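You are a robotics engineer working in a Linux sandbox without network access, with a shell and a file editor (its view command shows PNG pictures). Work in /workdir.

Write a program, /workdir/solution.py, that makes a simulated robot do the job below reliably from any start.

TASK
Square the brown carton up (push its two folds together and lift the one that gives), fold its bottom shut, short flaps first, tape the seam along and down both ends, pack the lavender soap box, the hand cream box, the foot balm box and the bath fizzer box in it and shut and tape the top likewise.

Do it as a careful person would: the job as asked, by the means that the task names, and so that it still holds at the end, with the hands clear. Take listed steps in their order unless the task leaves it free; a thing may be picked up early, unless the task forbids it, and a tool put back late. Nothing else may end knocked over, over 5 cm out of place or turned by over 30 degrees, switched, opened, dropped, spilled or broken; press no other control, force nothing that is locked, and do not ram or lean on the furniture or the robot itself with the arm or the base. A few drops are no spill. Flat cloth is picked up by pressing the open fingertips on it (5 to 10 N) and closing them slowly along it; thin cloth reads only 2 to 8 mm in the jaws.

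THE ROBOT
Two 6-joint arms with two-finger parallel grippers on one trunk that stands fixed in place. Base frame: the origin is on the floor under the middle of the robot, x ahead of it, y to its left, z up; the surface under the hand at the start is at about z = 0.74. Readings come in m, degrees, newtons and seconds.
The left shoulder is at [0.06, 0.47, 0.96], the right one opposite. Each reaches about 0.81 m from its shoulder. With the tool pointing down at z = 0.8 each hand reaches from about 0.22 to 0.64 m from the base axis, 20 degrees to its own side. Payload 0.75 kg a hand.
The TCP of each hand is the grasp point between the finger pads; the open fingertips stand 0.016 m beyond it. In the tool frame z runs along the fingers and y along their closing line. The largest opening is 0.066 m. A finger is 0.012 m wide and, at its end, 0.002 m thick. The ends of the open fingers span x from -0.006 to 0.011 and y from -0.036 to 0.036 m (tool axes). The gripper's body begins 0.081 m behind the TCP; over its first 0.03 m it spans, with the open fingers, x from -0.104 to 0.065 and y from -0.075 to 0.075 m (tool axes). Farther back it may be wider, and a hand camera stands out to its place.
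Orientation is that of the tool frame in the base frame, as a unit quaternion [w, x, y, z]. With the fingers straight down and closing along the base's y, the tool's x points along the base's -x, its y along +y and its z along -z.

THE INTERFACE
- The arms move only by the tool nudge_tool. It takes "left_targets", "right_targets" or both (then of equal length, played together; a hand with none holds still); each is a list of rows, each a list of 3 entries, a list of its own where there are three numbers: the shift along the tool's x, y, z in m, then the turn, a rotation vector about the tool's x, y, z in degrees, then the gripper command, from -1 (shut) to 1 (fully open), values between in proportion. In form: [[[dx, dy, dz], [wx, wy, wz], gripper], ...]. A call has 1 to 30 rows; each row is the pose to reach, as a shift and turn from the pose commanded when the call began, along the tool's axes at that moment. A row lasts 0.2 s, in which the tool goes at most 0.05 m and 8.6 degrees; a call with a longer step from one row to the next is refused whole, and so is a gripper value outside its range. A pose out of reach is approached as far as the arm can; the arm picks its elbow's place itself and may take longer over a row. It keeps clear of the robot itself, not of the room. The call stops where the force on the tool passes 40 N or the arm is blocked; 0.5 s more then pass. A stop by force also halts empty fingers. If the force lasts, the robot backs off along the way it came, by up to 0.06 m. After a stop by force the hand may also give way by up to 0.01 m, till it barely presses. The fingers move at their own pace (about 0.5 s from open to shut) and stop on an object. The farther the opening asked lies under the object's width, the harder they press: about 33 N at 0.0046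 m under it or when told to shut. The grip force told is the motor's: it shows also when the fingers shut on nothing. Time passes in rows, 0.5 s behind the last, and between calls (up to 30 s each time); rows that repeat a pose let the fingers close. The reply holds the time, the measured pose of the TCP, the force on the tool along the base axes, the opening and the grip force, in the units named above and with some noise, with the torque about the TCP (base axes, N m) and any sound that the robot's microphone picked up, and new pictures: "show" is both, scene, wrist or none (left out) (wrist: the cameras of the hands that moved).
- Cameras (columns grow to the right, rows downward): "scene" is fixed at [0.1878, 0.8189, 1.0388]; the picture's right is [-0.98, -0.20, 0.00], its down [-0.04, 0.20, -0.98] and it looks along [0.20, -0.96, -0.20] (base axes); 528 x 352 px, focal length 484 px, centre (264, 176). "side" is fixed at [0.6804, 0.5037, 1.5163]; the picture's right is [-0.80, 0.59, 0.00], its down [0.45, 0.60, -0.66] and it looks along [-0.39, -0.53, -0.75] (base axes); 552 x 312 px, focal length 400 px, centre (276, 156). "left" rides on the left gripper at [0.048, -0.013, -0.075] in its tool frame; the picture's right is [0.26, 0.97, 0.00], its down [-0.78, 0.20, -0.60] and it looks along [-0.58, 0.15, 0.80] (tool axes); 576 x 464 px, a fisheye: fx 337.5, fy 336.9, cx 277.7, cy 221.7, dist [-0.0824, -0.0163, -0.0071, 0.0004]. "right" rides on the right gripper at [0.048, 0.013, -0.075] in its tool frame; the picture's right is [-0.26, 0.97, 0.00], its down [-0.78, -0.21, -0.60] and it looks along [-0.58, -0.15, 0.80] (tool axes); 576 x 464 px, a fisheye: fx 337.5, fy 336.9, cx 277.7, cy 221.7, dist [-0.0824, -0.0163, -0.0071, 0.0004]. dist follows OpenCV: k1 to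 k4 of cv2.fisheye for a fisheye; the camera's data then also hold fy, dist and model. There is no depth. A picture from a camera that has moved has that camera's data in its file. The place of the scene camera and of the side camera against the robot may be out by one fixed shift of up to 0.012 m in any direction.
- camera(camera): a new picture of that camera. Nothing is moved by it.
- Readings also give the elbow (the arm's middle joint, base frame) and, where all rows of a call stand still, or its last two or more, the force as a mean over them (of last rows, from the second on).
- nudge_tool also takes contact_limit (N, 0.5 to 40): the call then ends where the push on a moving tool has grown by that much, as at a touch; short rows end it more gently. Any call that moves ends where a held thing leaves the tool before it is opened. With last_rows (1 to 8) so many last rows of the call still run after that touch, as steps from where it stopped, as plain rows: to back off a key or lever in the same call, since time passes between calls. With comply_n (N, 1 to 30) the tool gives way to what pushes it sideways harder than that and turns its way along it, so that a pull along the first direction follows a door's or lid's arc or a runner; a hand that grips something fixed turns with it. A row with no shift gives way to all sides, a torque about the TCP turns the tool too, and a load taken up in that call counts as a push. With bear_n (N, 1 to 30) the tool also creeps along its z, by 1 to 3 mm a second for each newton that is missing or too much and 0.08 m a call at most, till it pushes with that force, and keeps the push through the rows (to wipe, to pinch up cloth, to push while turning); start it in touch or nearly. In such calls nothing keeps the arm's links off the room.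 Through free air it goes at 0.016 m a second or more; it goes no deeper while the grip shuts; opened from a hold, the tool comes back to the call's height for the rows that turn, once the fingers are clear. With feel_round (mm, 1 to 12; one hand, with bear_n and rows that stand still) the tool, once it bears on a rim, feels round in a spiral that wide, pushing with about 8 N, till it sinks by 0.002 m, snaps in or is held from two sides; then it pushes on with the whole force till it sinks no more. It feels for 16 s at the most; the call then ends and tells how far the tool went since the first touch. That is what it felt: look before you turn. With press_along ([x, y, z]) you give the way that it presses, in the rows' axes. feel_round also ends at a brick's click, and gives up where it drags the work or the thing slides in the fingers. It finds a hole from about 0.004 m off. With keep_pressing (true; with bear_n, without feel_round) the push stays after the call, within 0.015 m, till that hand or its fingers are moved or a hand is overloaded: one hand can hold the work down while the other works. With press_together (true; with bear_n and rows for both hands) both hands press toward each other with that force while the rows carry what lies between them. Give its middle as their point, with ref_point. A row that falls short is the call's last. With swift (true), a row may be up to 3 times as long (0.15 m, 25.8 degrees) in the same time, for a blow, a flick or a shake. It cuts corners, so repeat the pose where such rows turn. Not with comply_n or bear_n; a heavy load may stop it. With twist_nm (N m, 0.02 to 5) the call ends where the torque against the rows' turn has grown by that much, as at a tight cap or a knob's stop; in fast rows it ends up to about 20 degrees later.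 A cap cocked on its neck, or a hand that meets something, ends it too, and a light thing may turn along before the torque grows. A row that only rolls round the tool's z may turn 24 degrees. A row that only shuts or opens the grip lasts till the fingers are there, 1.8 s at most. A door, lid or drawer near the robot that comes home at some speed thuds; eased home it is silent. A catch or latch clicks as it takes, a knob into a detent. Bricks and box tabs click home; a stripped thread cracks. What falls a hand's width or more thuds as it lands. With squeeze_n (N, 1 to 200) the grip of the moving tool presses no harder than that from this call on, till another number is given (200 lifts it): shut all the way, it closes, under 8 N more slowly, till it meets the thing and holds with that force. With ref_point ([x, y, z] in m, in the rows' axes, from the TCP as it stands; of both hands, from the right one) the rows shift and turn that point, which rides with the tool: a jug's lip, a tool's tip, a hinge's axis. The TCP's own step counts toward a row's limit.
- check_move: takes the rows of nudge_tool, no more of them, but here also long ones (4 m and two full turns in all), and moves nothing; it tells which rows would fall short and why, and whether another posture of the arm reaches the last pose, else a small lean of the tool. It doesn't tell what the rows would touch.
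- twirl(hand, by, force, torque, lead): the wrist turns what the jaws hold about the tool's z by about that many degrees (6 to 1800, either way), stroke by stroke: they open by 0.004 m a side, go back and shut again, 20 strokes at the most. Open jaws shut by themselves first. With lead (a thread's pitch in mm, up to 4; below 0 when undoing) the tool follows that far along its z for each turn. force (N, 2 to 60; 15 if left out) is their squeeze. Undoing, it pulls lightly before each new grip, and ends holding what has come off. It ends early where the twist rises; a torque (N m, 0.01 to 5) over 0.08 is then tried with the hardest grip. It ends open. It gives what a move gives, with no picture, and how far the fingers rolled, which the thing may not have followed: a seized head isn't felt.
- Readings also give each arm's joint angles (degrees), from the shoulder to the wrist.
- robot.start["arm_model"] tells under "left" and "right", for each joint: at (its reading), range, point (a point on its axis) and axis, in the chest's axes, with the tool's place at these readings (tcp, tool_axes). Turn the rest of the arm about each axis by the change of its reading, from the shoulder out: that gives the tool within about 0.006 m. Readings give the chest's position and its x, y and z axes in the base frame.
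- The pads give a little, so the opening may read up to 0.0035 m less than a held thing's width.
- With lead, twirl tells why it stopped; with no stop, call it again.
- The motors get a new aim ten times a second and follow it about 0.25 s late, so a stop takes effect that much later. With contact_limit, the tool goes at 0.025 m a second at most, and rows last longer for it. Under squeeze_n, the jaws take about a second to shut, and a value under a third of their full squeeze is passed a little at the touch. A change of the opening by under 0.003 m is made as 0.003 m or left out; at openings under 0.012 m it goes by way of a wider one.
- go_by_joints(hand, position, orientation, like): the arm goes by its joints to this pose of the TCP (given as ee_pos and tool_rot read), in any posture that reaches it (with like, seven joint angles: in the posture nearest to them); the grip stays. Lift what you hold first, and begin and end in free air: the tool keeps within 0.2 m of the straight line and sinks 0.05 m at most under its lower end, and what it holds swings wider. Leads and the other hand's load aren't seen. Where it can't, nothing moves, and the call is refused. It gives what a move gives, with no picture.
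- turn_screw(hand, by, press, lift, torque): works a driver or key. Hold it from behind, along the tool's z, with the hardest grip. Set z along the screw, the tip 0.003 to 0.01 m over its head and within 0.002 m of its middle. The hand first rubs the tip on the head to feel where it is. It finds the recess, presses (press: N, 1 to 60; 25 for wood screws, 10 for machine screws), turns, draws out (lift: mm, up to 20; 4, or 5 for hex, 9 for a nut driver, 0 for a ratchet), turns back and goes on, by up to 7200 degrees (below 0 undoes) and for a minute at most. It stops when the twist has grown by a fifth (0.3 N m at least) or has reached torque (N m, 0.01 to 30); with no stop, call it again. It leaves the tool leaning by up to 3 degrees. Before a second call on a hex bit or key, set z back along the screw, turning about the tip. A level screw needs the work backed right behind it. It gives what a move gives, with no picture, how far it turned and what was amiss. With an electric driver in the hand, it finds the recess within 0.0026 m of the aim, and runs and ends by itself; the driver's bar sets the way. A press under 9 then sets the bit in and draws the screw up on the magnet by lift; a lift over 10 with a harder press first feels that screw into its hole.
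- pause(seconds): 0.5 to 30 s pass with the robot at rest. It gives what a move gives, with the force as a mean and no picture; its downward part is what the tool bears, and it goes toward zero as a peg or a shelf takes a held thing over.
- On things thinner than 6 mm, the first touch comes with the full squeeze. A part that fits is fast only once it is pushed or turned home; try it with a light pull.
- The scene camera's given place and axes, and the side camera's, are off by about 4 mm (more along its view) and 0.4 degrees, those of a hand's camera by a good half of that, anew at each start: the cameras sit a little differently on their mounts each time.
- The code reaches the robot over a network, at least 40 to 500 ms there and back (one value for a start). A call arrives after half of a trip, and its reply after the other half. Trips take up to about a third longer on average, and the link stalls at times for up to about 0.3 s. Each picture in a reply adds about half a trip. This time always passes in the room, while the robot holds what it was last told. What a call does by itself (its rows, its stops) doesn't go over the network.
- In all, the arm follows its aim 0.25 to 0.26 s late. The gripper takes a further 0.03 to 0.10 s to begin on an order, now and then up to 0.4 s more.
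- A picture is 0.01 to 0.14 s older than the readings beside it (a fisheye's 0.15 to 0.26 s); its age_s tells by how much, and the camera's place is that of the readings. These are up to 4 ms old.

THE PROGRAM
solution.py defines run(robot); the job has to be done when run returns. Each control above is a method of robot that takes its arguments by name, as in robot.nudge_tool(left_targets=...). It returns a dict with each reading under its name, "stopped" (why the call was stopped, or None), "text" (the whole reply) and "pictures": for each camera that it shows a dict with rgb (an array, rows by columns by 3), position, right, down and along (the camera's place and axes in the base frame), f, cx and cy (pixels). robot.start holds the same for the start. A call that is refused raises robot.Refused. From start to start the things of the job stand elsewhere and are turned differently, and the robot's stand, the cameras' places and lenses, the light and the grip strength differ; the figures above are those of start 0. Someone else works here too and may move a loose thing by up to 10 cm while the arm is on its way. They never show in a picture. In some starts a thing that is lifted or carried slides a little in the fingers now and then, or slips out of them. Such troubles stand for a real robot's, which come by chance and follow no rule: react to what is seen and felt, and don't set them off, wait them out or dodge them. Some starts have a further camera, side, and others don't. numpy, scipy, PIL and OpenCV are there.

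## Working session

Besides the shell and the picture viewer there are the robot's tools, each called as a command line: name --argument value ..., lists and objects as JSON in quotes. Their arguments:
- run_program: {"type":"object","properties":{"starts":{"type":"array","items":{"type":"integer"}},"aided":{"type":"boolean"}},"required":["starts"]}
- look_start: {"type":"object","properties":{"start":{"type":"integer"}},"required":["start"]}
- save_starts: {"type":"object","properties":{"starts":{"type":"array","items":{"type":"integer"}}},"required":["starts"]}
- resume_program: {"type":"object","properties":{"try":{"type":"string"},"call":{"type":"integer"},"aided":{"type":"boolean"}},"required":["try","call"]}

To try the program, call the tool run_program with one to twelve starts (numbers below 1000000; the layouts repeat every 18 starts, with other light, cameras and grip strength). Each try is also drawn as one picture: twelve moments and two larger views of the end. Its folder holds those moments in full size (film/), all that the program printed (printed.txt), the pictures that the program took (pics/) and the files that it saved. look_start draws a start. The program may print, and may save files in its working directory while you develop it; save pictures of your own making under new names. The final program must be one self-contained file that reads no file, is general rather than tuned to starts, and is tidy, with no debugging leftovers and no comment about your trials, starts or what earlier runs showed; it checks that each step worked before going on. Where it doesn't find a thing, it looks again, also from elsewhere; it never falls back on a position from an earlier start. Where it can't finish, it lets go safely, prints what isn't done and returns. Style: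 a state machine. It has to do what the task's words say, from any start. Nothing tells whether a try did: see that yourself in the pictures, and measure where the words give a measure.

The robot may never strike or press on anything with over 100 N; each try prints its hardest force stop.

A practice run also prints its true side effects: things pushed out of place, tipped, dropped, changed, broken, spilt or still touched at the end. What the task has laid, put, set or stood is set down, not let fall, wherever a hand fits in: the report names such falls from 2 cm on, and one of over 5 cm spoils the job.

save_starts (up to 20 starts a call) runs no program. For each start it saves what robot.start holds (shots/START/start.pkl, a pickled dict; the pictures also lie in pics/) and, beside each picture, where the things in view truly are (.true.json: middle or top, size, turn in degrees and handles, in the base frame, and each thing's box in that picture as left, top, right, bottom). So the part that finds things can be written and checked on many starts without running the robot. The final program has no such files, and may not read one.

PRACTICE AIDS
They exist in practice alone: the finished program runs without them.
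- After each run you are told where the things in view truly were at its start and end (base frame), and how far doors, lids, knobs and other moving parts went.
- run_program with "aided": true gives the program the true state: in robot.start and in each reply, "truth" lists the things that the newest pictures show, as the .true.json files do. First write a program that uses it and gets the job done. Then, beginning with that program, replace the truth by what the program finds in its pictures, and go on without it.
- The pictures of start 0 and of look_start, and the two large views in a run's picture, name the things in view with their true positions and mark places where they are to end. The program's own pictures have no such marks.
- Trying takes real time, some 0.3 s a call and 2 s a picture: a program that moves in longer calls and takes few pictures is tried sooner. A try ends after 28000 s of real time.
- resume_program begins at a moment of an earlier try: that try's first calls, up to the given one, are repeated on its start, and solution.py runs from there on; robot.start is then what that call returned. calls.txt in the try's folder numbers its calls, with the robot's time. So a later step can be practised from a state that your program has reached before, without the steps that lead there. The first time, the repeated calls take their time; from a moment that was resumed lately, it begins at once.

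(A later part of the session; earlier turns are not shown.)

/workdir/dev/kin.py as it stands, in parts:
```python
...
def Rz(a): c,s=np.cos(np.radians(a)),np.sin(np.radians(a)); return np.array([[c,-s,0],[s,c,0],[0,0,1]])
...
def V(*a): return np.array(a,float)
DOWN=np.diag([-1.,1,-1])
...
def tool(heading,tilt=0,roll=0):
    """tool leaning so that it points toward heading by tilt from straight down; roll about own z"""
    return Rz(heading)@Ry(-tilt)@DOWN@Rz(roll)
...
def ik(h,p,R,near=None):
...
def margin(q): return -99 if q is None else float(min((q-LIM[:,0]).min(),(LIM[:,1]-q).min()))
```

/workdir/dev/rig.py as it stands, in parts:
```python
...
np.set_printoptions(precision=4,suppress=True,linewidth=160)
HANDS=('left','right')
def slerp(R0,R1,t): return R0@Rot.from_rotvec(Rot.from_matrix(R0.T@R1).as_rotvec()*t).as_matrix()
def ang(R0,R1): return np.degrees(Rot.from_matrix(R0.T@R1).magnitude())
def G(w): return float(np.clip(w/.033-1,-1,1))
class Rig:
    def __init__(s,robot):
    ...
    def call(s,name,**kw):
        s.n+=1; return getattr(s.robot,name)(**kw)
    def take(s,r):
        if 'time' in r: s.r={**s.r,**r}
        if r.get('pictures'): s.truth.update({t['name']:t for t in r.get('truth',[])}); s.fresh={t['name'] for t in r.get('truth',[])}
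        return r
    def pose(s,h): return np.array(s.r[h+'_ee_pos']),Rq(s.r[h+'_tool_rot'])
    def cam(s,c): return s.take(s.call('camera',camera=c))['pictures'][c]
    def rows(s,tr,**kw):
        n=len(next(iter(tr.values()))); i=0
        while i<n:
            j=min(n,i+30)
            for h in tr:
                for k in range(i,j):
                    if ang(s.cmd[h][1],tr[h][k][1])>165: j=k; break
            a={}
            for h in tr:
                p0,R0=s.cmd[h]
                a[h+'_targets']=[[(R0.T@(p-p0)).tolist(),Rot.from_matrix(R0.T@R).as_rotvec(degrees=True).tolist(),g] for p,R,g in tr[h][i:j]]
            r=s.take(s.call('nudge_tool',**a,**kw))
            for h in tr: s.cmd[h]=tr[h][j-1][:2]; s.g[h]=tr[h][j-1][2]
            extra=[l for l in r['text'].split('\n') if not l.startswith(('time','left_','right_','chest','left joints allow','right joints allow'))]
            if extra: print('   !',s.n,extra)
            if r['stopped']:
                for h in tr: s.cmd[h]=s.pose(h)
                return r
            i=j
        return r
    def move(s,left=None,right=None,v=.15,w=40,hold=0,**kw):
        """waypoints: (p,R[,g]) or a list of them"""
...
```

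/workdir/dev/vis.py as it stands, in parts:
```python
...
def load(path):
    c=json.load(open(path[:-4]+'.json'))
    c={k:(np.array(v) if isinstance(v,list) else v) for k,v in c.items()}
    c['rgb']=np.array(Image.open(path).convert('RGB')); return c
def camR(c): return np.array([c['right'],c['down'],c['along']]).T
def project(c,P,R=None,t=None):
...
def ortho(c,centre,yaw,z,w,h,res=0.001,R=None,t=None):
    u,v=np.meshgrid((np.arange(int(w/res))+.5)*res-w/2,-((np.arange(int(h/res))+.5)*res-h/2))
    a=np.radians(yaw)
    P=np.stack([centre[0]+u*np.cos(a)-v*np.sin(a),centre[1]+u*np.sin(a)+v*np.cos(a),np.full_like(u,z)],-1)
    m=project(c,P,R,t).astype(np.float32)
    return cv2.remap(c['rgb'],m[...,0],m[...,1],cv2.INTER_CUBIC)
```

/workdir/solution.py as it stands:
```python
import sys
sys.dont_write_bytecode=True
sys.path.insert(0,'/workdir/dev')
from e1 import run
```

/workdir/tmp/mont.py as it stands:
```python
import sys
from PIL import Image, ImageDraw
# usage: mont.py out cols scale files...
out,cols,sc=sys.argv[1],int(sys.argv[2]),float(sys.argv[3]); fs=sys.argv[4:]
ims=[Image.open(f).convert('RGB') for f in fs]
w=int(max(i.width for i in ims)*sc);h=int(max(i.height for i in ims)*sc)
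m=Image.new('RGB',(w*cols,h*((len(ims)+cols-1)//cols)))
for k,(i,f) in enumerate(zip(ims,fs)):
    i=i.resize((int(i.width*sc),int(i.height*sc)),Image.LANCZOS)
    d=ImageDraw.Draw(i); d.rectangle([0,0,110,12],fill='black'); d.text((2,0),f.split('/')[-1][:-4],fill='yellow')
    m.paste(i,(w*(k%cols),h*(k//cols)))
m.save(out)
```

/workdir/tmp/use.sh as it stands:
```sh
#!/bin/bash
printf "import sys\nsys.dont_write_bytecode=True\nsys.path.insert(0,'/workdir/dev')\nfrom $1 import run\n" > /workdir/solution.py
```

run_program --starts '[1]' --aided true

```text
start 1: the program ran to its end; ended at 46 s after 27 calls; force stops 0; side effects: none; picture: runs/003_start1/film.png
truly, at the start (base frame, m): brown carton middle [0.446, -0.038, 0.742], turned -105.0 degrees; lavender soap box middle [0.355, 0.338, 0.759], turned -62.0 degrees; brown carton inside top [0.403, -0.027, 0.813], turned -105.0 degrees; hand cream box middle [0.432, 0.373, 0.761], turned -62.0 degrees; foot balm box middle [0.416, 0.214, 0.758], turned -62.0 degrees; bath fizzer box middle [0.494, 0.247, 0.769], turned -62.0 degrees; brown carton left bottom flap middle [0.374, 0.012, 0.748], turned to 0.0 degrees (shut 90.0, open 0.0); brown carton front bottom flap middle [0.362, -0.016, 0.742], turned to 0.0 degrees (shut 90.0, open 0.0); brown carton left wall middle [0.454, -0.009, 0.748], turned to 2.0 degrees (shut 90.0, open 0.0); brown carton back bottom flap middle [0.327, -0.152, 0.751], turned to 0.0 degrees (shut 90.0, open 0.0); brown carton back wall middle [0.41, -0.174, 0.751], turned to 178.0 degrees (shut 90.0, open 0.0); brown carton right bottom flap middle [0.323, -0.182, 0.744], turned to -0.0 degrees (shut 90.0, open 0.0); brown carton left top flap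 middle [0.533, -0.03, 0.748], turned to 0.0 degrees (shut 90.0, open 0.0); brown carton front top flap middle [0.529, -0.06, 0.742], turned to 0.0 degrees (shut 90.0, open 0.0); brown carton right wall middle [0.402, -0.203, 0.744], turned to 2.0 degrees (shut 90.0, open 0.0); brown carton back top flap middle [0.494, -0.196, 0.751], turned to 0.0 degrees (shut 90.0, open 0.0)
truly, at the end (base frame, m): brown carton middle [0.446, -0.038, 0.742], turned -105.0 degrees; lavender soap box middle [0.355, 0.338, 0.759], turned -62.0 degrees; brown carton inside top [0.403, -0.027, 0.813], turned -105.0 degrees; hand cream box middle [0.432, 0.373, 0.761], turned -62.0 degrees; foot balm box middle [0.416, 0.214, 0.758], turned -62.0 degrees; bath fizzer box middle [0.494, 0.247, 0.769], turned -62.0 degrees; brown carton left wall middle [0.454, -0.009, 0.748], turned to 2.0 degrees (shut 90.0, open 0.0); brown carton left top flap middle [0.533, -0.03, 0.748], turned to 0.0 degrees (shut 90.0, open 0.0); brown carton left bottom flap middle [0.374, 0.012, 0.748], turned to 0.0 degrees (shut 90.0, open 0.0); brown carton right wall middle [0.402, -0.203, 0.744], turned to 2.0 degrees (shut 90.0, open 0.0); brown carton back wall middle [0.41, -0.174, 0.751], turned to 178.0 degrees (shut 90.0, open 0.0); brown carton right bottom flap middle [0.323, -0.182, 0.744], turned to -0.0 degrees (shut 90.0, open 0.0); brown carton right top flap middle [0.482, -0.224, 0.744], turned to -0.0 degrees (shut 90.0, open 0.0); brown carton back bottom flap middle [0.327, -0.152, 0.751], turned to 0.0 degrees (shut 90.0, open 0.0); brown carton front top flap middle [0.529, -0.06, 0.742], turned to 0.0 degrees (shut 90.0, open 0.0); brown carton front bottom flap middle [0.362, -0.016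, 0.742], turned to 0.0 degrees (shut 90.0, open 0.0)
truly, parts that move: brown carton left bottom flap turns from 90 (shut) to 0 (open) degrees: 0 at the start, 0 to 0 on the way, 0 at the end; brown carton front bottom flap turns from 90 (shut) to 0 (open) degrees: 0 at the start, 0 to 0 on the way, 0 at the end; brown carton left wall turns from 90 (shut) to 0 (open) degrees: 2 at the start, 2 to 2 on the way, 2 at the end; brown carton back bottom flap turns from 90 (shut) to 0 (open) degrees: 0 at the start, 0 to 0 on the way, 0 at the end; brown carton back wall turns from 90 (shut) to 0 (open) degrees: 178 at the start, 178 to 178 on the way, 178 at the end; brown carton right bottom flap turns from 90 (shut) to 0 (open) degrees: -0 at the start, -0 to -0 on the way, -0 at the end; brown carton left top flap turns from 90 (shut) to 0 (open) degrees: 0 at the start, 0 to 0 on the way, 0 at the end; brown carton front top flap turns from 90 (shut) to 0 (open) degrees: 0 at the start, 0 to 0 on the way, 0 at the end
'ltf': 0.0, 'lw': 2.0, 'rbf': -0.0, 'rtf': -0.0, 'rw': 2.0}
#9 t=15.0 th 10 l e[0.3 0.8 3.7] 0.3° F[-4.4  3.3  2.1] w66.0 r e[-4.5 -3.7 -6.6] 1.4° F[-0.4  0.1 -5.1] w66.0
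   carton#10  [0.446, -0.038, 0.742] -105.0 0 {'bbf': 0.0, 'bw': 178.0, 'fbf': 0.0, 'ftf': 0.0, 'lbf': 0.0, 'ltf': 0.0, 'lw': 2.0, 'rbf': -0.0, 'rtf': -0.0, 'rw': 2.0}
#11 t=17.0 th 20 l e[0.5 0.6 3.7] 0.3° F[-4.2  3.5  2.8] w66.0 r e[-3.9 -2.4 -7.5] 1.4° F[ 0.2 -0.1 -3.9] w66.0
   carton#12  [0.446, -0.038, 0.742] -105.0 0 {'bbf': 0.0, 'bw': 178.0, 'fbf': 0.0, 'ftf': 0.0, 'lbf': 0.0, 'ltf': 0.0, 'lw': 2.0, 'rbf': -0.0, 'rtf': -0.0, 'rw': 2.0}
#13 t=19.3 th 35 l e[0.7 0.5 3.6] 0.3° F[-3.6  2.1  1.5] w66.0 r e[-4.3 -2.4 -7. ] 1.4° F[ 1.   0.6 -3.3] w66.0
   carton#14  [0.446, -0.038, 0.742] -105.0 0 {'bbf': 0.0, 'bw': 178.0, 'fbf': 0.0, 'ftf': 0.0, 'lbf': 0.0, 'ltf': 0.0, 'lw': 2.0, 'rbf': -0.0, 'rtf': -0.0, 'rw': 2.0}
#15 t=21.4 th 50 l e[0.8 0.4 3.4] 0.3° F[-3.2  2.9  1.2] w66.0 r e[-4.3 -1.3 -7.5] 1.4° F[ 0.2 -0.4 -2.7] w66.0
   carton#16  [0.446, -0.038, 0.742] -105.0 0 {'bbf': 0.0, 'bw': 178.0, 'fbf': 0.0, 'ftf': 0.0, 'lbf': 0.0, 'ltf': 0.0, 'lw': 2.0, 'rbf': -0.0, 'rtf': -0.0, 'rw': 2.0}
#17 t=23.8 th 70 l e[0.7 0.3 3.2] 0.3° F[-2.4  1.4  1.6] w66.0 r e[-2.1 -2.6 -0.6] 0.8° F[-3.7 -2.4 -0.1] w66.0
   carton#18  [0.446, -0.038, 0.742] -105.0 0 {'bbf': 0.0, 'btf': 0.0, 'bw': 178.0, 'fbf': 0.0, 'ftf': 0.0, 'lbf': 0.0, 'ltf': 0.0, 'lw': 2.0, 'rbf': -0.0, 'rw': 2.0}
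#19 t=26.5 th 90 l e[0.7 0.3 3. ] 0.2° F[-2.6  1.   1.2] w66.0 r e[-2.4 -0.3 -1.9] 0.9° F[-4.7 -1.9  0.1] w66.0
   carton#20  [0.446, -0.038, 0.742] -105.0 0 {'bbf': 0.0, 'btf': 0.0, 'bw': 178.0, 'fbf': 0.0, 'ftf': 0.0, 'lbf': 0.0, 'ltf': 0.0, 'lw': 2.0, 'rbf': -0.0, 'rw': 2.0}
SNAP up call 21 t 28.2
#22 t=31.9  l e[1.1 0.3 2.8] 0.2° F[-2.6  1.8  2.4] w66.0 r e[-0.5  1.2 -5.5] 1.3° F[ 5.   2.1 -2. ] w66.0
   carton#23  [0.446, -0.038, 0.742] -105.0 0 {'bbf': 0.0, 'bw': 178.0, 'fbf': 0.0, 'ftf': 0.0, 'lbf': 0.0, 'ltf': 0.0, 'lw': 2.0, 'rbf': -0.0, 'rtf': -0.0, 'rw': 2.0}
#24 t=34.5  l e[ -2.8  -0.7 -10.9] 1.0° F[ 6.5 -4.1 -4.4] w66.0 r e[-0.9  1.  -5.5] 1.2° F[ 3.3  2.6 -2.2] w66.0
   carton#25  [0.446, -0.038, 0.742] -105.0 0 {'bbf': 0.0, 'bw': 178.0, 'fbf': 0.0, 'ftf': 0.0, 'lbf': 0.0, 'ltf': 0.0, 'lw': 2.0, 'rbf': -0.0, 'rtf': -0.0, 'rw': 2.0}
   carton#27  [0.446, -0.038, 0.742] -105.0 0 {'bbf': 0.0, 'bw': 178.0, 'fbf': 0.0, 'ftf': 0.0, 'lbf': 0.0, 'ltf': 0.0, 'lw': 2.0, 'rbf': -0.0, 'rtf': -0.0, 'rw': 2.0}
```

```bash
cd /workdir; head -20 runs/003_start1/printed.txt | cut -c1-300; ls runs/003_start1/pics | grep png | head -12
```

```text
[ 0.4465 -0.0386  0.74  ] -105.0 {'name': 'brown carton', 'centre': [0.446, -0.038, 0.742], 'size': [0.2, 0.101, 0.004], 'yaw': -105.0, 'tilt': 0, 'foot_top_z': [0.74, 0.743]}
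[-30.7577  54.446   70.5677 -43.5091  53.3031 100.5573] [  13.739    26.2742  131.8429   77.1894   26.7181 -133.3756]
#2 t=5.7 above l e[-0.3  1.7  4.1] 0.3° F[-2.5  2.3  2.8] w66.0 r e[2.1 5.8 5. ] 1.3° F[ 1.3 -0.3  2. ] w66.0
   ! 3 ["stopped in row 7 (left hand): the force on the tool changed by as much as was asked; the commanded pose now lies on the row's line, as far along as the tool got"]
#3 t=7.8 touch left l e[0. 0. 0.] 0.0° F[-0.6  1.   1.7] w65.3 r e[2.6 6.2 5. ] 1.5° F[ 1.4 -0.2  0. ] w66.0
{'left': np.float64(0.00408478972815407)}
   ! 4 ["stopped in row 5 (right hand): the force on the tool changed by as much as was asked; the commanded pose now lies on the row's line, as far along as the tool got"]
#4 t=9.6 touch right l e[-0.4  0.   0.2] 0.3° F[-1.   1.3  0.7] w66.0 r e[0. 0. 0.] 0.0° F[0.3 0.3 1.1] w65.6
{'left': np.float64(0.00408478972815407), 'right': np.float64(0.017526210399342323)}
#5 t=11.2 at folds l e[-0.1  1.6  3. ] 0.3° F[-5.1  3.9  2.6] w66.0 r e[-3.6 -0.8 -0.2] 0.7° F[-1.9 -0.9  0.7] w66.0
   carton#6  [0.446, -0.038, 0.742] -105.0 0 {'bbf': 0.0, 'bw': 178.0, 'fbf': 0.0, 'ftf': 0.0, 'lbf': 0.0, 'ltf': 0.0, 'lw': 2.0, 'rbf': -0.0, 'rtf': -0.0, 'rw': 2.0}
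#7 t=13.1 pushed l e[-0.3  1.1  3.7] 0.4° F[-4.5  4.3  1.9] w66.0 r e[-2.2 -0.4  2. ] 0.5° F[-2.6 -1.6  1.7] w66.0
   carton#8  [0.446, -0.038, 0.742] -105.0 0 {'bbf': 0.0, 'bw': 178.0, 'fbf': 0.0, 'ftf': 0.0, 'lbf': 0.0, 'ltf': 0.0, 'lw': 2.0, 'rbf': -0.0, 'rtf': -0.0, 'rw': 2.0}
#9 t=15.0 th 10 l e[0.3 0.8 3.7] 0.3° F[-4.4  3.3  2.1] w66.0 r e[-4.5 -3.7 -6.6] 1.4° F[-0.4  0.1 -5.1] w66.0
   carton#10  [0.446, -0.038, 0.742] -105.0 0 {'bbf': 0.0, 'bw': 178.0, 'fbf': 0.0, 'ftf': 0.0, 'lbf': 0.0, 'ltf': 0.0, 'lw': 2.0, 'rbf': -0.0, 'rtf': -0.0, 'rw': 2.0}
#11 t=17.0 th 20 l e[0.5 0.6 3.7] 0.3° F[-4.2  3.5  2.8] w66.0 r e[-3.9 -2.4 -7.5] 1.4° F[ 0.2 -0.1 -3.9] w66.0
   carton#12  [0.446, -0.038, 0.742] -105.0 0 {'bbf': 0.0, 'bw': 178.0, 'fbf': 0.0, 'ftf': 0.0, 'lbf': 0.0, 'ltf': 0.0, 'lw': 2.0, 'rbf': -0.0, 'rtf': -0.0, 'rw': 2.0}
#13 t=19.3 th 35 l e[0.7 0.5 3.6] 0.3° F[-3.6  2.1  1.5] w66.0 r e[-4.3 -2.4 -7. ] 1.4° F[ 1.   0.6 -3.3] w66.0
   carton#14  [0.446, -0.038, 0.742] -105.0 0 {'bbf': 0.0, 'bw': 178.0, 'fbf': 0.0, 'ftf': 0.0, 'lbf': 0.0, 'ltf': 0.0, 'lw': 2.0, 'rbf': -0.0, 'rtf': -0.0, 'rw': 2.0}
#15 t=21.4 th 50 l e[0.8 0.4 3.4] 0.3° F[-3.2  2.9  1.2] w66.0 r e[-4.3 -1.3 -7.5] 1.4° F[ 0.2 -0.4 -2.7] w66.0
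000_left.png
000_right.png
000_scene.png
000_side.png
006_left.png
006_right.png
008_scene.png
010_scene.png
012_scene.png
014_scene.png
016_scene.png
018_scene.png
```

```bash
cd /workdir
python3 - <<'E'
import re
s=open('/workdir/dev/rig.py').read()
s=s.replace("HANDS=('left','right')","HANDS=('left','right')\nimport builtins\ndef print(*a):\n    with open('log.txt','a') as f: builtins.print(*a,file=f)\n")
s=s.replace("""                for h in tr: s.cmd[h]=s.pose(h)
""","""                import re
                m=re.search(r'in row (\\d+)',r['text']); k=i+int(m.group(1))-1 if m else j-1
                for h in tr:
                    seq=[old[h]]+[x[:2] for x in tr[h][i:k+1]]; pm=s.pose(h)[0]; best=None
                    for (pa,Ra),(pb,Rb) in zip(seq[:-1],seq[1:]):
                        d=pb-pa; t=np.clip((pm-pa)@d/(d@d+1e-12),0,1); e=np.linalg.norm(pa+t*d-pm)
                        if best is None or e<=best[0]: best=(e,pa+t*d,slerp(Ra,Rb,t))
                    s.cmd[h]=best[1:]
""")
s=s.replace("            a={}\n","            a={}; old=dict(s.cmd)\n")
s+='''
    def q(s,h):
        q=np.delete(np.array(s.r[h+'_joint angles']),2)
        return q*V(-1,1,1,-1,1,-1) if h=='left' else q
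    def joints(s,h,p,R,like=None):
        q=Rot.from_matrix(R).as_quat(); kw={}
        if like is not None:
            l=like*V(-1,1,1,-1,1,-1) if h=='left' else like; kw['like']=np.insert(l,2,0).tolist()
        r=s.take(s.call('go_by_joints',hand=h,position=[float(x) for x in p],orientation=[float(x) for x in (q[3],q[0],q[1],q[2])],**kw)); s.cmd[h]=(np.array(p,float),R); return r
def frame(t):
    i=t['brown carton inside']; y=i['yaw']; R=Rz(y)
    return V(*i['top'][:2],.74)+R@V(0,.045,0),R,y
'''
open('/workdir/dev/rig.py','w').write(s)
E
cat > dev/e2.py <<'E'
from rig import *
def run(robot):
    s=Rig(robot); O,C,y=frame(s.truth); mid=O+C@V(.07,0,.01); rng=np.random.default_rng(1); data=[]
    park={'left':(V(.3,.42,1.05),DOWN),'right':(V(.3,-.45,1.05),DOWN)}
    for h,o in (('right','left'),('left','right')):
        s.move(**{o:park[o]}); k=0; sg=1 if h=='right' else -1
        along=V(-.58,-.15*sg,.8); cp=V(.048,.013*sg,-.075)
        while k<22:
            R=tool(sg*rng.uniform(-20,110),rng.uniform(-25,55),rng.uniform(-100,100))
            a=R@along
            if a[2]>-.7: continue
            p=mid-a*rng.uniform(.22,.36)-R@cp+rng.uniform(-.03,.03,3)
            if p[2]<.87 or p[0]>.5 or p[0]<.24 or sg*p[1]>.12: continue
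            q=s.q(h); ok=True
            for t in np.linspace(0,1,15):
                q=ik(h,s.cmd[h][0]*(1-t)+p*t,slerp(s.cmd[h][1],R,t),q)
                if margin(q)<10 or abs(q[4])<18 or q[2]<35: ok=False; break
            if not ok: continue
            q0=s.q(h)
            s.move(**{h:(p,R)},v=.2,hold=2); c=s.cam(h); k+=1
            data.append(dict(h=h,cmd=(p,R),qc=q,q=s.q(h),q0=q0,pose=s.pose(h),cam=c,F=s.r[h+'_ft_force'],T=s.r[h+'_ft_torque']))
            print(h,np.round(q),np.round(s.q(h)-q,1))
        s.move(**{h:(s.cmd[h][0]+V(0,0,.05),None)})
        s.move(**{h:park[h]})
    pickle.dump(dict(truth=s.truth,data=data),open('cal.pkl','wb'))
E
tmp/use.sh e2
```

```text
(no output)
```

run_program --starts '[15,10]' --aided true

```text
start 15: the program ran to its end; ended at 146 s after 95 calls; force stops 0; side effects: none; picture: runs/004_start15/film.png
truly, at the start (base frame, m): brown carton middle [0.405, -0.103, 0.742], turned -85.0 degrees; lavender soap box middle [0.518, 0.241, 0.759], turned 88.0 degrees; brown carton inside top [0.361, -0.107, 0.813], turned -85.0 degrees; hand cream box middle [0.433, 0.25, 0.761], turned 88.0 degrees; foot balm box middle [0.528, 0.378, 0.758], turned 88.0 degrees; bath fizzer box middle [0.444, 0.39, 0.769], turned 88.0 degrees; brown carton left bottom flap middle [0.32, -0.081, 0.748], turned to 0.0 degrees (shut 90.0, open 0.0); brown carton front bottom flap middle [0.319, -0.111, 0.742], turned to 0.0 degrees (shut 90.0, open 0.0); grey gift tray middle [0.481, 0.31, 0.746], turned 88.0 degrees; brown carton left wall middle [0.403, -0.073, 0.748], turned to 2.0 degrees (shut 90.0, open 0.0); brown carton back bottom flap middle [0.332, -0.251, 0.751], turned to 0.0 degrees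 (shut 90.0, open 0.0); brown carton left top flap middle [0.485, -0.066, 0.748], turned to 0.0 degrees (shut 90.0, open 0.0); brown carton back wall middle [0.418, -0.243, 0.751], turned to 178.0 degrees (shut 90.0, open 0.0); brown carton right bottom flap middle [0.339, -0.28, 0.744], turned to -0.0 degrees (shut 90.0, open 0.0); brown carton front top flap middle [0.491, -0.096, 0.742], turned to 0.0 degrees (shut 90.0, open 0.0); brown carton right wall middle [0.421, -0.273, 0.744], turned to 2.0 degrees (shut 90.0, open 0.0)
truly, at the end (base frame, m): brown carton middle [0.405, -0.103, 0.742], turned -85.0 degrees; lavender soap box middle [0.518, 0.241, 0.759], turned 88.0 degrees; brown carton inside top [0.361, -0.107, 0.813], turned -85.0 degrees; hand cream box middle [0.433, 0.25, 0.761], turned 88.0 degrees; foot balm box middle [0.528, 0.378, 0.758], turned 88.0 degrees; bath fizzer box middle [0.444, 0.39, 0.769], turned 88.0 degrees; tape gun middle [0.435, -0.445, 0.769], turned -5.0 degrees; brown carton right bottom flap middle [0.339, -0.28, 0.744], turned to -0.0 degrees (shut 90.0, open 0.0); brown carton back bottom flap middle [0.332, -0.251, 0.751], turned to 0.0 degrees (shut 90.0, open 0.0); grey gift tray middle [0.481, 0.31, 0.746], turned 88.0 degrees; brown carton right wall middle [0.421, -0.273, 0.744], turned to 2.0 degrees (shut 90.0, open 0.0); brown carton back wall middle [0.418, -0.243, 0.751], turned to 178.0 degrees (shut 90.0, open 0.0); brown carton back top flap middle [0.504, -0.235, 0.751], turned to 0.0 degrees (shut 90.0, open 0.0)
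truly, parts that move: brown carton left bottom flap turns from 90 (shut) to 0 (open) degrees: 0 at the start, 0 to 0 on the way, 0 at the end; brown carton front bottom flap turns from 90 (shut) to 0 (open) degrees: 0 at the start, 0 to 0 on the way, 0 at the end; brown carton left wall turns from 90 (shut) to 0 (open) degrees: 2 at the start, 2 to 2 on the way, 2 at the end; brown carton back bottom flap turns from 90 (shut) to 0 (open) degrees: 0 at the start, 0 to 0 on the way, 0 at the end; brown carton left top flap turns from 90 (shut) to 0 (open) degrees: 0 at the start, 0 to 0 on the way, 0 at the end; brown carton back wall turns from 90 (shut) to 0 (open) degrees: 178 at the start, 178 to 178 on the way, 178 at the end; brown carton right bottom flap turns from 90 (shut) to 0 (open) degrees: -0 at the start, -0 to -0 on the way, -0 at the end; brown carton front top flap turns from 90 (shut) to 0 (open) degrees: 0 at the start, 0 to 0 on the way, 0 at the end

start 10: the program ran to its end; ended at 150 s after 96 calls; force stops 0; side effects: none; picture: runs/004_start10/film.png
truly, at the start (base frame, m): brown carton middle [0.361, -0.142, 0.742], turned -75.0 degrees; lavender soap box middle [0.398, 0.065, 0.759], turned 14.0 degrees; brown carton inside top [0.318, -0.154, 0.813], turned -75.0 degrees; hand cream box middle [0.382, 0.149, 0.761], turned 14.0 degrees; foot balm box middle [0.533, 0.095, 0.758], turned 14.0 degrees; bath fizzer box middle [0.519, 0.179, 0.769], turned 14.0 degrees; grey gift tray middle [0.454, 0.121, 0.746], turned 14.0 degrees; brown carton back wall middle [0.398, -0.277, 0.751], turned to 178.0 degrees (shut 90.0, open 0.0); brown carton left wall middle [0.353, -0.113, 0.748], turned to 2.0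 degrees (shut 90.0, open 0.0); brown carton back bottom flap middle [0.315, -0.3, 0.751], turned to 0.0 degrees (shut 90.0, open 0.0); brown carton front bottom flap middle [0.278, -0.165, 0.742], turned to 0.0 degrees (shut 90.0, open 0.0); brown carton left bottom flap middle [0.274, -0.135, 0.748], turned to 0.0 degrees (shut 90.0, open 0.0); brown carton back top flap middle [0.482, -0.254, 0.751], turned to 0.0 degrees (shut 90.0, open 0.0); brown carton right bottom flap middle [0.327, -0.328, 0.744], turned to -0.0 degrees (shut 90.0, open 0.0); brown carton front top flap middle [0.445, -0.119, 0.742], turned to 0.0 degrees (shut 90.0, open 0.0); brown carton left top flap middle [0.433, -0.091, 0.748], turned to 0.0 degrees (shut 90.0, open 0.0)
truly, at the end (base frame, m): brown carton middle [0.361, -0.142, 0.742], turned -75.0 degrees; lavender soap box middle [0.398, 0.065, 0.759], turned 14.0 degrees; brown carton inside top [0.318, -0.154, 0.813], turned -75.0 degrees; hand cream box middle [0.382, 0.149, 0.761], turned 14.0 degrees; foot balm box middle [0.533, 0.095, 0.758], turned 14.0 degrees; bath fizzer box middle [0.519, 0.179, 0.769], turned 14.0 degrees; tape gun middle [0.433, -0.467, 0.769], turned -9.0 degrees; brown carton right bottom flap middle [0.327, -0.328, 0.744], turned to -0.0 degrees (shut 90.0, open 0.0); brown carton back bottom flap middle [0.315, -0.3, 0.751], turned to 0.0 degrees (shut 90.0, open 0.0); brown carton back wall middle [0.398, -0.277, 0.751], turned to 178.0 degrees (shut 90.0, open 0.0); brown carton back top flap middle [0.482, -0.254, 0.751], turned to 0.0 degrees (shut 90.0, open 0.0); brown carton front bottom flap middle [0.278, -0.165, 0.742], turned to 0.0 degrees (shut 90.0, open 0.0); brown carton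 left bottom flap middle [0.274, -0.135, 0.748], turned to 0.0 degrees (shut 90.0, open 0.0)
truly, parts that move: brown carton back wall turns from 90 (shut) to 0 (open) degrees: 178 at the start, 178 to 178 on the way, 178 at the end; brown carton left wall turns from 90 (shut) to 0 (open) degrees: 2 at the start, 2 to 2 on the way, 2 at the end; brown carton back bottom flap turns from 90 (shut) to 0 (open) degrees: 0 at the start, 0 to 0 on the way, 0 at the end; brown carton front bottom flap turns from 90 (shut) to 0 (open) degrees: 0 at the start, 0 to 0 on the way, 0 at the end; brown carton left bottom flap turns from 90 (shut) to 0 (open) degrees: 0 at the start, 0 to 0 on the way, 0 at the end; brown carton back top flap turns from 90 (shut) to 0 (open) degrees: 0 at the start, 0 to 0 on the way, 0 at the end; brown carton right bottom flap turns from 90 (shut) to 0 (open) degrees: -0 at the start, -0 to -0 on the way, -0 at the end; brown carton front top flap turns from 90 (shut) to 0 (open) degrees: 0 at the start, 0 to 0 on the way, 0 at the end
```

```bash
cd /workdir; cut -c1-120 runs/004_start15/log.txt | awk 'NR%2==0' | head -26; python3 - <<'E'
import sys,pickle; sys.path.insert(0,'/workdir/dev')
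from vis import *
from rig import *
d=pickle.load(open('/workdir/runs/004_start15/cal.pkl','rb'))
O,C,y=frame(d['truth']); mid=O+C@V(.07,0,0)
out=[]
for k in (0,5,9,25):
    c=d['data'][k]['cam']
    o=ortho(c,mid,y,0.7525,0.4,0.3,0.0005)
    cv2.rectangle(o,(400-340,300-242),(400+338,300+242),(255,0,0),1)
    out.append(o)
Image.fromarray(np.vstack([np.hstack(out[:2]),np.hstack(out[2:])])).save('/workdir/tmp/a.png')
E
```

```text
right [ 29.   3. 103.  -2.  75. -51.] [-0.3  0.8 -0.2  0.7 -0.6 -0.7]
right [56. 19. 88. -5. 86. 43.] [-0.1 -0.4  0.4  0.  -0.3 -0.6]
right [ 29.   7. 116.  -4.  51. -71.] [-0.1  0.9 -0.4  0.9  0.1 -0.6]
right [50. 41. 58.  2. 88. 87.] [-0.1 -0.2 -0.6  0.6 -0.2 -0.3]
right [  20.    8.  110.    4.   46. -109.] [ 0.2 -0.   0.5  0.4  0.1  0.2]
right [ 30.  43.  43. -12. 113. -95.] [-0.2 -0.1  0.3  0.9 -0.2  0.1]
right [ 25.  11. 105.   0.  65. -70.] [ 0.   1.  -0.4  0.5  0.  -0.7]
right [ 37.  24.  91.   3.  79. -11.] [-0.2  1.3 -0.5  0.6  0.2 -0.6]
right [54. 17. 94.  2. 71. 61.] [-0.1 -0.4  0.3  0.1 -0.1 -0.4]
right [ 26.  27.  91.  13.  78. -48.] [ 0.1  0.   0.2  0.8  0.1 -0.4]
right [ 37.  16.  94.  -6.  80. -40.] [ 0.  -0.4  0.7  0.5 -0.4 -0.1]
left [-58.  35.  72. -25.  54. -31.] [ 0.2  1.8 -0.9  0.7  0.8  0. ]
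left [-57.  42.  53.   3.  77.  46.] [ 0.1  1.6 -0.5  0.5  0.2 -0.5]
left [-66.  38.  59.  -2.  78. -13.] [ 0.   1.7 -0.4  0.5  0.3  0.1]
left [-65.  41.  56.  16.  72.  34.] [-0.1  1.8 -0.4  0.2  0.1  0.2]
left [-62.  38.  66. -16.  58. -33.] [-0.   1.8 -0.5  0.8  0.2 -0.2]
left [-56.  48.  43.  -8.  82.  14.] [ 0.1  0.6 -1.1  0.6  0.9  0.1]
left [-70.  42.  50.   4.  82. -25.] [-0.1  0.6  0.2  0.4 -0.1  0. ]
left [-55.  41.  57.  -0.  74.  42.] [ 0.1  1.6 -0.4  0.3  0.3 -0.2]
left [-62.  51.  39.   4.  86.  13.] [ 0.1  0.5 -0.9  0.1  0.9  0.3]
left [-65.  49.  47.   7.  75.  19.] [ 0.3  0.4 -0.6  0.1  0.5 -0.2]
left [-50.  46.  50.  -1.  67.  96.] [ 0.2  0.1 -0.2  0.3  0.3 -0.2]
```

View /workdir/tmp/a.png

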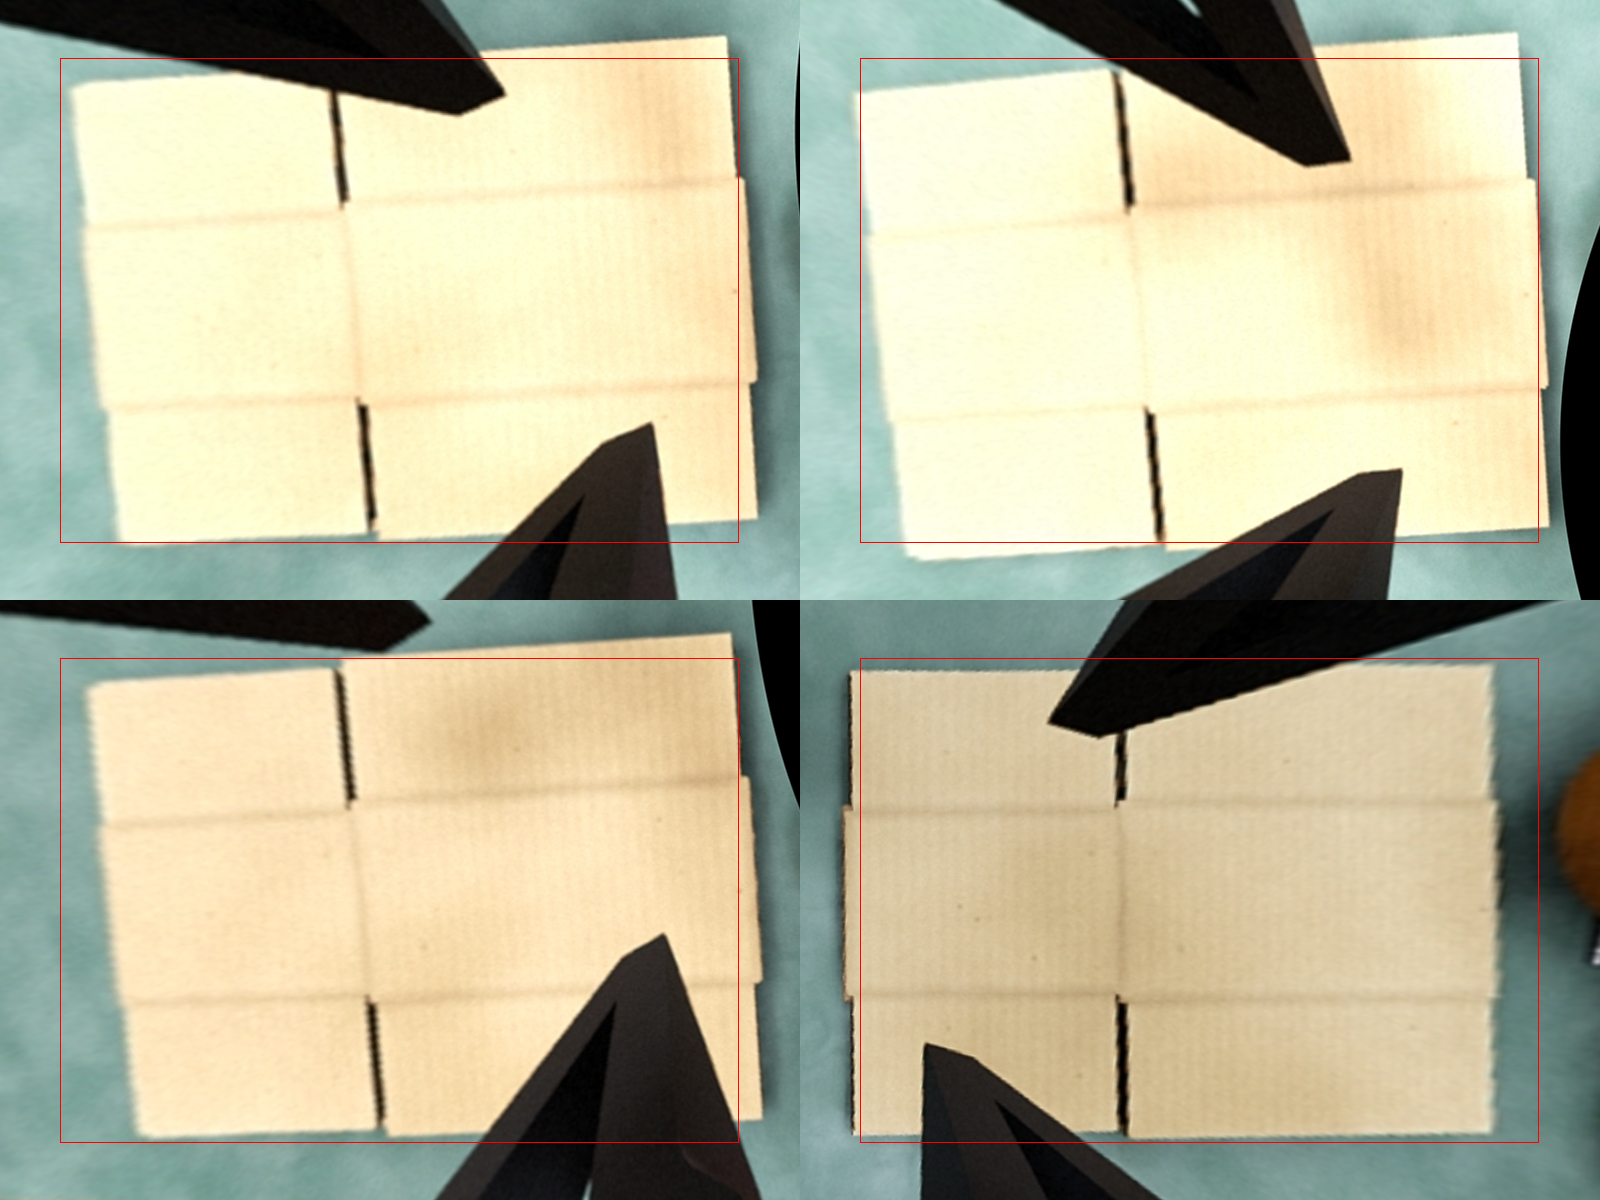

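```bash
cd /workdir; cat > dev/pnp.py <<'E'
from vis import *
from kin import *
from scipy.optimize import least_squares
from scipy.ndimage import map_coordinates
def flat_edges():
    zl=lambda x:.0075+.005*min(1,(x+.1)/.139)
    S=[]
    def seg(a,b,n): S.append((V(*a,zl(a[0])),V(*b,zl(b[0])),V(*n,0)))
    for s in (1,-1):
        seg((-.09,s*.1175),(.03,s*.1175),(0,s)); seg((.048,s*.121),(.23,s*.121),(0,s))
        seg((-.097,s*.056),(-.097,s*.112),(-1,0)); seg((.236,s*.056),(.236,s*.115),(1,0))
        seg((.036,s*.056),(.036,s*.112),(1,0)); seg((.042,s*.056),(.042,s*.115),(-1,0))
    seg((-.1,-.042),(-.1,.042),(-1,0)); seg((.239,-.046),(.239,.046),(1,0))
    P=[];N=[];I=[]
    for i,(a,b,n) in enumerate(S):
        k=int(np.linalg.norm(b-a)/.006)
        for t in np.linspace(0,1,k): P.append(a+(b-a)*t); N.append(n); I.append(i)
    return np.array(P),np.array(N),np.array(I)
def edges(c,gray,ok,P,N,R,t,span):
    u=project(c,P,R,t); T=np.cross(N,[0,0,1]); d=project(c,P+T*.001,R,t)-u; d/=np.linalg.norm(d,axis=1,keepdims=True)
    n=np.stack([d[:,1],-d[:,0]],1); n*=np.sign(((project(c,P+N*.001,R,t)-u)*n).sum(1))[:,None]
    k=np.arange(-span,span+.01,.5); S=u[:,None]+k[None,:,None]*n[:,None]
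    g=map_coordinates(gray,[S[...,1],S[...,0]],order=1); m=map_coordinates(ok,[S[...,1],S[...,0]],order=1).min(1)>.99
    dg=g[:,:-4]-g[:,4:]; j=dg.argmax(1); jj=np.clip(j,1,dg.shape[1]-2); i=np.arange(len(P))
    a,b,e=dg[i,jj-1],dg[i,jj],dg[i,jj+1]; off=k[jj+2]+.5*np.clip(.5*(a-e)/np.minimum(a-2*b+e,-1e-6),-1,1)
    return u+off[:,None]*n,n,m&(j==jj)&(b>12)
def pnp(c,ok,P,N,I):
    gray=cv2.GaussianBlur(c['rgb'][...,0].astype(np.float32),(0,0),.7); R0=camR(c); t0=c['position']; x=np.zeros(6)
    get=lambda x:(Rot.from_rotvec(x[:3]).as_matrix()@R0,t0+x[3:])
    for span in (25,25,15,8,4,3,3):
        e,n,m=edges(c,gray,ok,P,N,*get(x),span)
        if span>6: m&=~np.isin(I,(4,5,10,11))
        f=lambda x:np.r_[((project(c,P[m],*get(x))-e[m])*n[m]).sum(1),x[:3]/.1,x[3:]/.02]
        x=least_squares(f,x,loss='soft_l1',f_scale=span/8).x
    return get(x),(e[m],n[m],np.where(m)[0]),f(x)[:-6]
E
cat > tmp/c1.py <<'E'
import sys,pickle; sys.path.insert(0,'/workdir/dev')
from pnp import *
from rig import frame
np.set_printoptions(precision=1,suppress=True,linewidth=160)
for run in ('004_start15','004_start10'):
    d=pickle.load(open(f'/workdir/runs/{run}/cal.pkl','rb')); O,C,y=frame(d['truth']); O=V(*d['truth']['brown carton']['centre'][:2],.74)
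    P,N,I=flat_edges(); P=O+P@C.T; N=N@C.T; res={}
    for h in ('right','left'):
        D=[x for x in d['data'] if x['h']==h]
        mx=np.percentile([x['cam']['rgb'].max(2) for x in D],60,axis=0); ok=cv2.erode((cv2.GaussianBlur(mx,(0,0),2)>75).astype(np.float32),np.ones((7,7)))
        ok[0]=ok[-1]=0; ok[:,0]=ok[:,-1]=0
        for k,x in enumerate(D):
            c=x['cam']; (R,t),obs,r=pnp(c,ok,P,N,I); x['obs']=obs; x['pnp']=(R,t); x['P']=P
            dR=R@camR(c).T; p,Rt=x['pose']; pt=t+dR@(p-c['position'])
            for i,rr in zip(I[obs[2]],r): res.setdefault(i,[]).append(rr)
            if k%3==0: print(h,np.round(x['q']),'n',len(r),'rms %.2f'%np.sqrt(np.median(r**2)),'rot(tool)',Rt.T@Rot.from_matrix(dR).as_rotvec(degrees=True),'dTCP',(pt-p)*1e3)
    print({int(i):round(float(np.median(v)),2) for i,v in sorted(res.items())})
    pickle.dump(d,open(f'/workdir/tmp/{run}.pkl','wb'))
E
python3 tmp/c1.py
```

```text
right [ 22.  15.  97.   1.  67. -97.] n 162 rms 0.29 rot(tool) [-1.6 -0.9  3.4] dTCP [-3.6  4.9 -1.1]
right [56. 18. 88. -5. 86. 42.] n 144 rms 0.22 rot(tool) [0.8 2.  3.2] dTCP [ 5.5 -3.   1.2]
right [ 52.  39.  56.   4.  87. 114.] n 171 rms 0.23 rot(tool) [ 2.4 -0.3  3.4] dTCP [ 2.4 -7.6 -0.9]
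right [  20.    8.  111.    4.   46. -108.] n 175 rms 0.29 rot(tool) [-1.5 -1.1  3.6] dTCP [-3.4  5.1 -2.3]
right [  45.   54.   40.  -19.   99. -134.] n 76 rms 0.42 rot(tool) [2.1 9.4 6.7] dTCP [-36.  -16.1  -3.8]
right [ 36.  26.  90.   4.  79. -12.] n 124 rms 0.16 rot(tool) [-1.   1.9  3.4] dTCP [2.8 2.  1. ]
right [ 52.  34.  71.  -4.  70. 130.] n 127 rms 0.23 rot(tool) [ 2.2 -0.8  3.6] dTCP [ 1.3 -8.  -1. ]
right [ 37.  16.  95.  -6.  80. -40.] n 143 rms 0.15 rot(tool) [-1.7  1.   3.3] dTCP [ 0.9  2.6 -0. ]
left [-54.  38.  56.  -3.  82.  40.] n 165 rms 0.25 rot(tool) [-0.2 -1.8  0.5] dTCP [ 1.8 -1.1 -1.8]
left [-56.  44.  53.   3.  77.  46.] n 152 rms 0.26 rot(tool) [-0.3 -1.7  0.3] dTCP [ 1.4 -1.2 -1.2]
left [-59.  54.  39.  12.  72.  51.] n 130 rms 0.22 rot(tool) [-0.5 -1.6  0.2] dTCP [ 0.3 -0.3 -0.4]
left [-62.  40.  65. -15.  59. -33.] n 138 rms 0.30 rot(tool) [ 1.6 -0.   0.4] dTCP [6.5 2.1 0.3]
left [-59.  43.  52.  -3.  84.  10.] n 147 rms 0.18 rot(tool) [ 0.9 -1.5  0.7] dTCP [ 4.4 -0.  -2. ]
left [-55.  43.  57.   0.  74.  41.] n 164 rms 0.26 rot(tool) [-0.3 -1.7  0.3] dTCP [ 1.5 -1.1 -1. ]
left [-62.  46.  58. -11.  63. -19.] n 136 rms 0.19 rot(tool) [ 1.5 -0.6  0.3] dTCP [6.3 1.3 0.2]
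left [-50.  46.  49.  -1.  67.  96.] n 156 rms 0.20 rot(tool) [-1.8 -0.6 -0.3] dTCP [-3.  -0.8 -0.3]
{0: 0.05, 1: -0.02, 2: 0.33, 3: 0.09, 4: -0.55, 5: -0.1, 6: -0.13, 7: 0.03, 8: 0.04, 9: 0.03, 10: -0.38, 11: -0.29, 12: -0.26, 13: -0.02}
right [  18.    8.  108.    0.   64. -100.] n 166 rms 0.29 rot(tool) [0.8 0.2 0.3] dTCP [-0.5  3.8  1.5]
right [ 56.  11. 100.  -5.  82.  44.] n 158 rms 0.26 rot(tool) [ 0.  -0.8  0.4] dTCP [-0.6  4.9  0.7]
right [ 57.  20. 103. -11.  76.  38.] n 153 rms 0.27 rot(tool) [ 0.  -0.8  0.4] dTCP [-0.9  4.5  0.9]
right [51. 29. 77.  2. 80. 88.] n 144 rms 0.19 rot(tool) [-0.4 -0.6  0.5] dTCP [-0.4  3.4 -0. ]
right [48. 17. 93.  6. 75. 62.] n 148 rms 0.18 rot(tool) [ 0.3 -0.4  0.7] dTCP [2.7 5.5 0.6]
right [ 22.   5. 115.   1.  63. -74.] n 147 rms 0.16 rot(tool) [ 0.9 -0.2  0.4] dTCP [0.1 3.4 1.9]
right [ 35.  18. 103.   3.  74. -13.] n 139 rms 0.21 rot(tool) [ 0.5 -0.5  0.5] dTCP [0.8 4.1 1.6]
right [ 54.  10. 106.   2.  68.  61.] n 154 rms 0.27 rot(tool) [-0.3 -1.   0.3] dTCP [-1.   3.6  0. ]
left [-60.  41.  50.  -3.  84.  34.] n 160 rms 0.30 rot(tool) [ 1.2 -4.5 -4.5] dTCP [-1.1 -5.3  0.8]
left [-71.  46.  46.  -1.  84. -18.] n 144 rms 0.18 rot(tool) [ 4.4 -1.6 -4. ] dTCP [ 2.3 -1.8  1.1]
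left [-59.  46.  51.   7.  72.  62.] n 48 rms 0.19 rot(tool) [ 23.9 -21.3  -2.6] dTCP [ 53.2 -25.9 -97.3]
left [-67.  50.  47. -10.  67. -25.] n 133 rms 0.22 rot(tool) [ 4.2 -1.1 -5.1] dTCP [ 3.2 -1.8  5.2]
left [-65.  49.  41.   2.  85.  23.] n 155 rms 0.34 rot(tool) [ 2.1 -4.  -4.3] dTCP [-0.6 -4.1  1.8]
left [-61.  42.  50.   2.  80.  29.] n 172 rms 0.18 rot(tool) [ 1.5 -4.2 -4.8] dTCP [-1.7 -4.4  1.2]
left [-64.  42.  66.  20.  59.  43.] n 137 rms 0.20 rot(tool) [ 0.2 -3.6 -6. ] dTCP [-3.  -4.3  1.4]
left [-56.  45.  40.  -6.  90.  26.] n 177 rms 0.25 rot(tool) [ 1.7 -4.3 -4.2] dTCP [-2.2 -4.9  1.6]
{0: 0.05, 1: -0.01, 2: 0.14, 3: 0.02, 4: -0.51, 5: -0.2, 6: -0.01, 7: 0.0, 8: 0.13, 9: 0.05, 10: -0.47, 11: -0.29, 12: -0.46, 13: -0.04}
```

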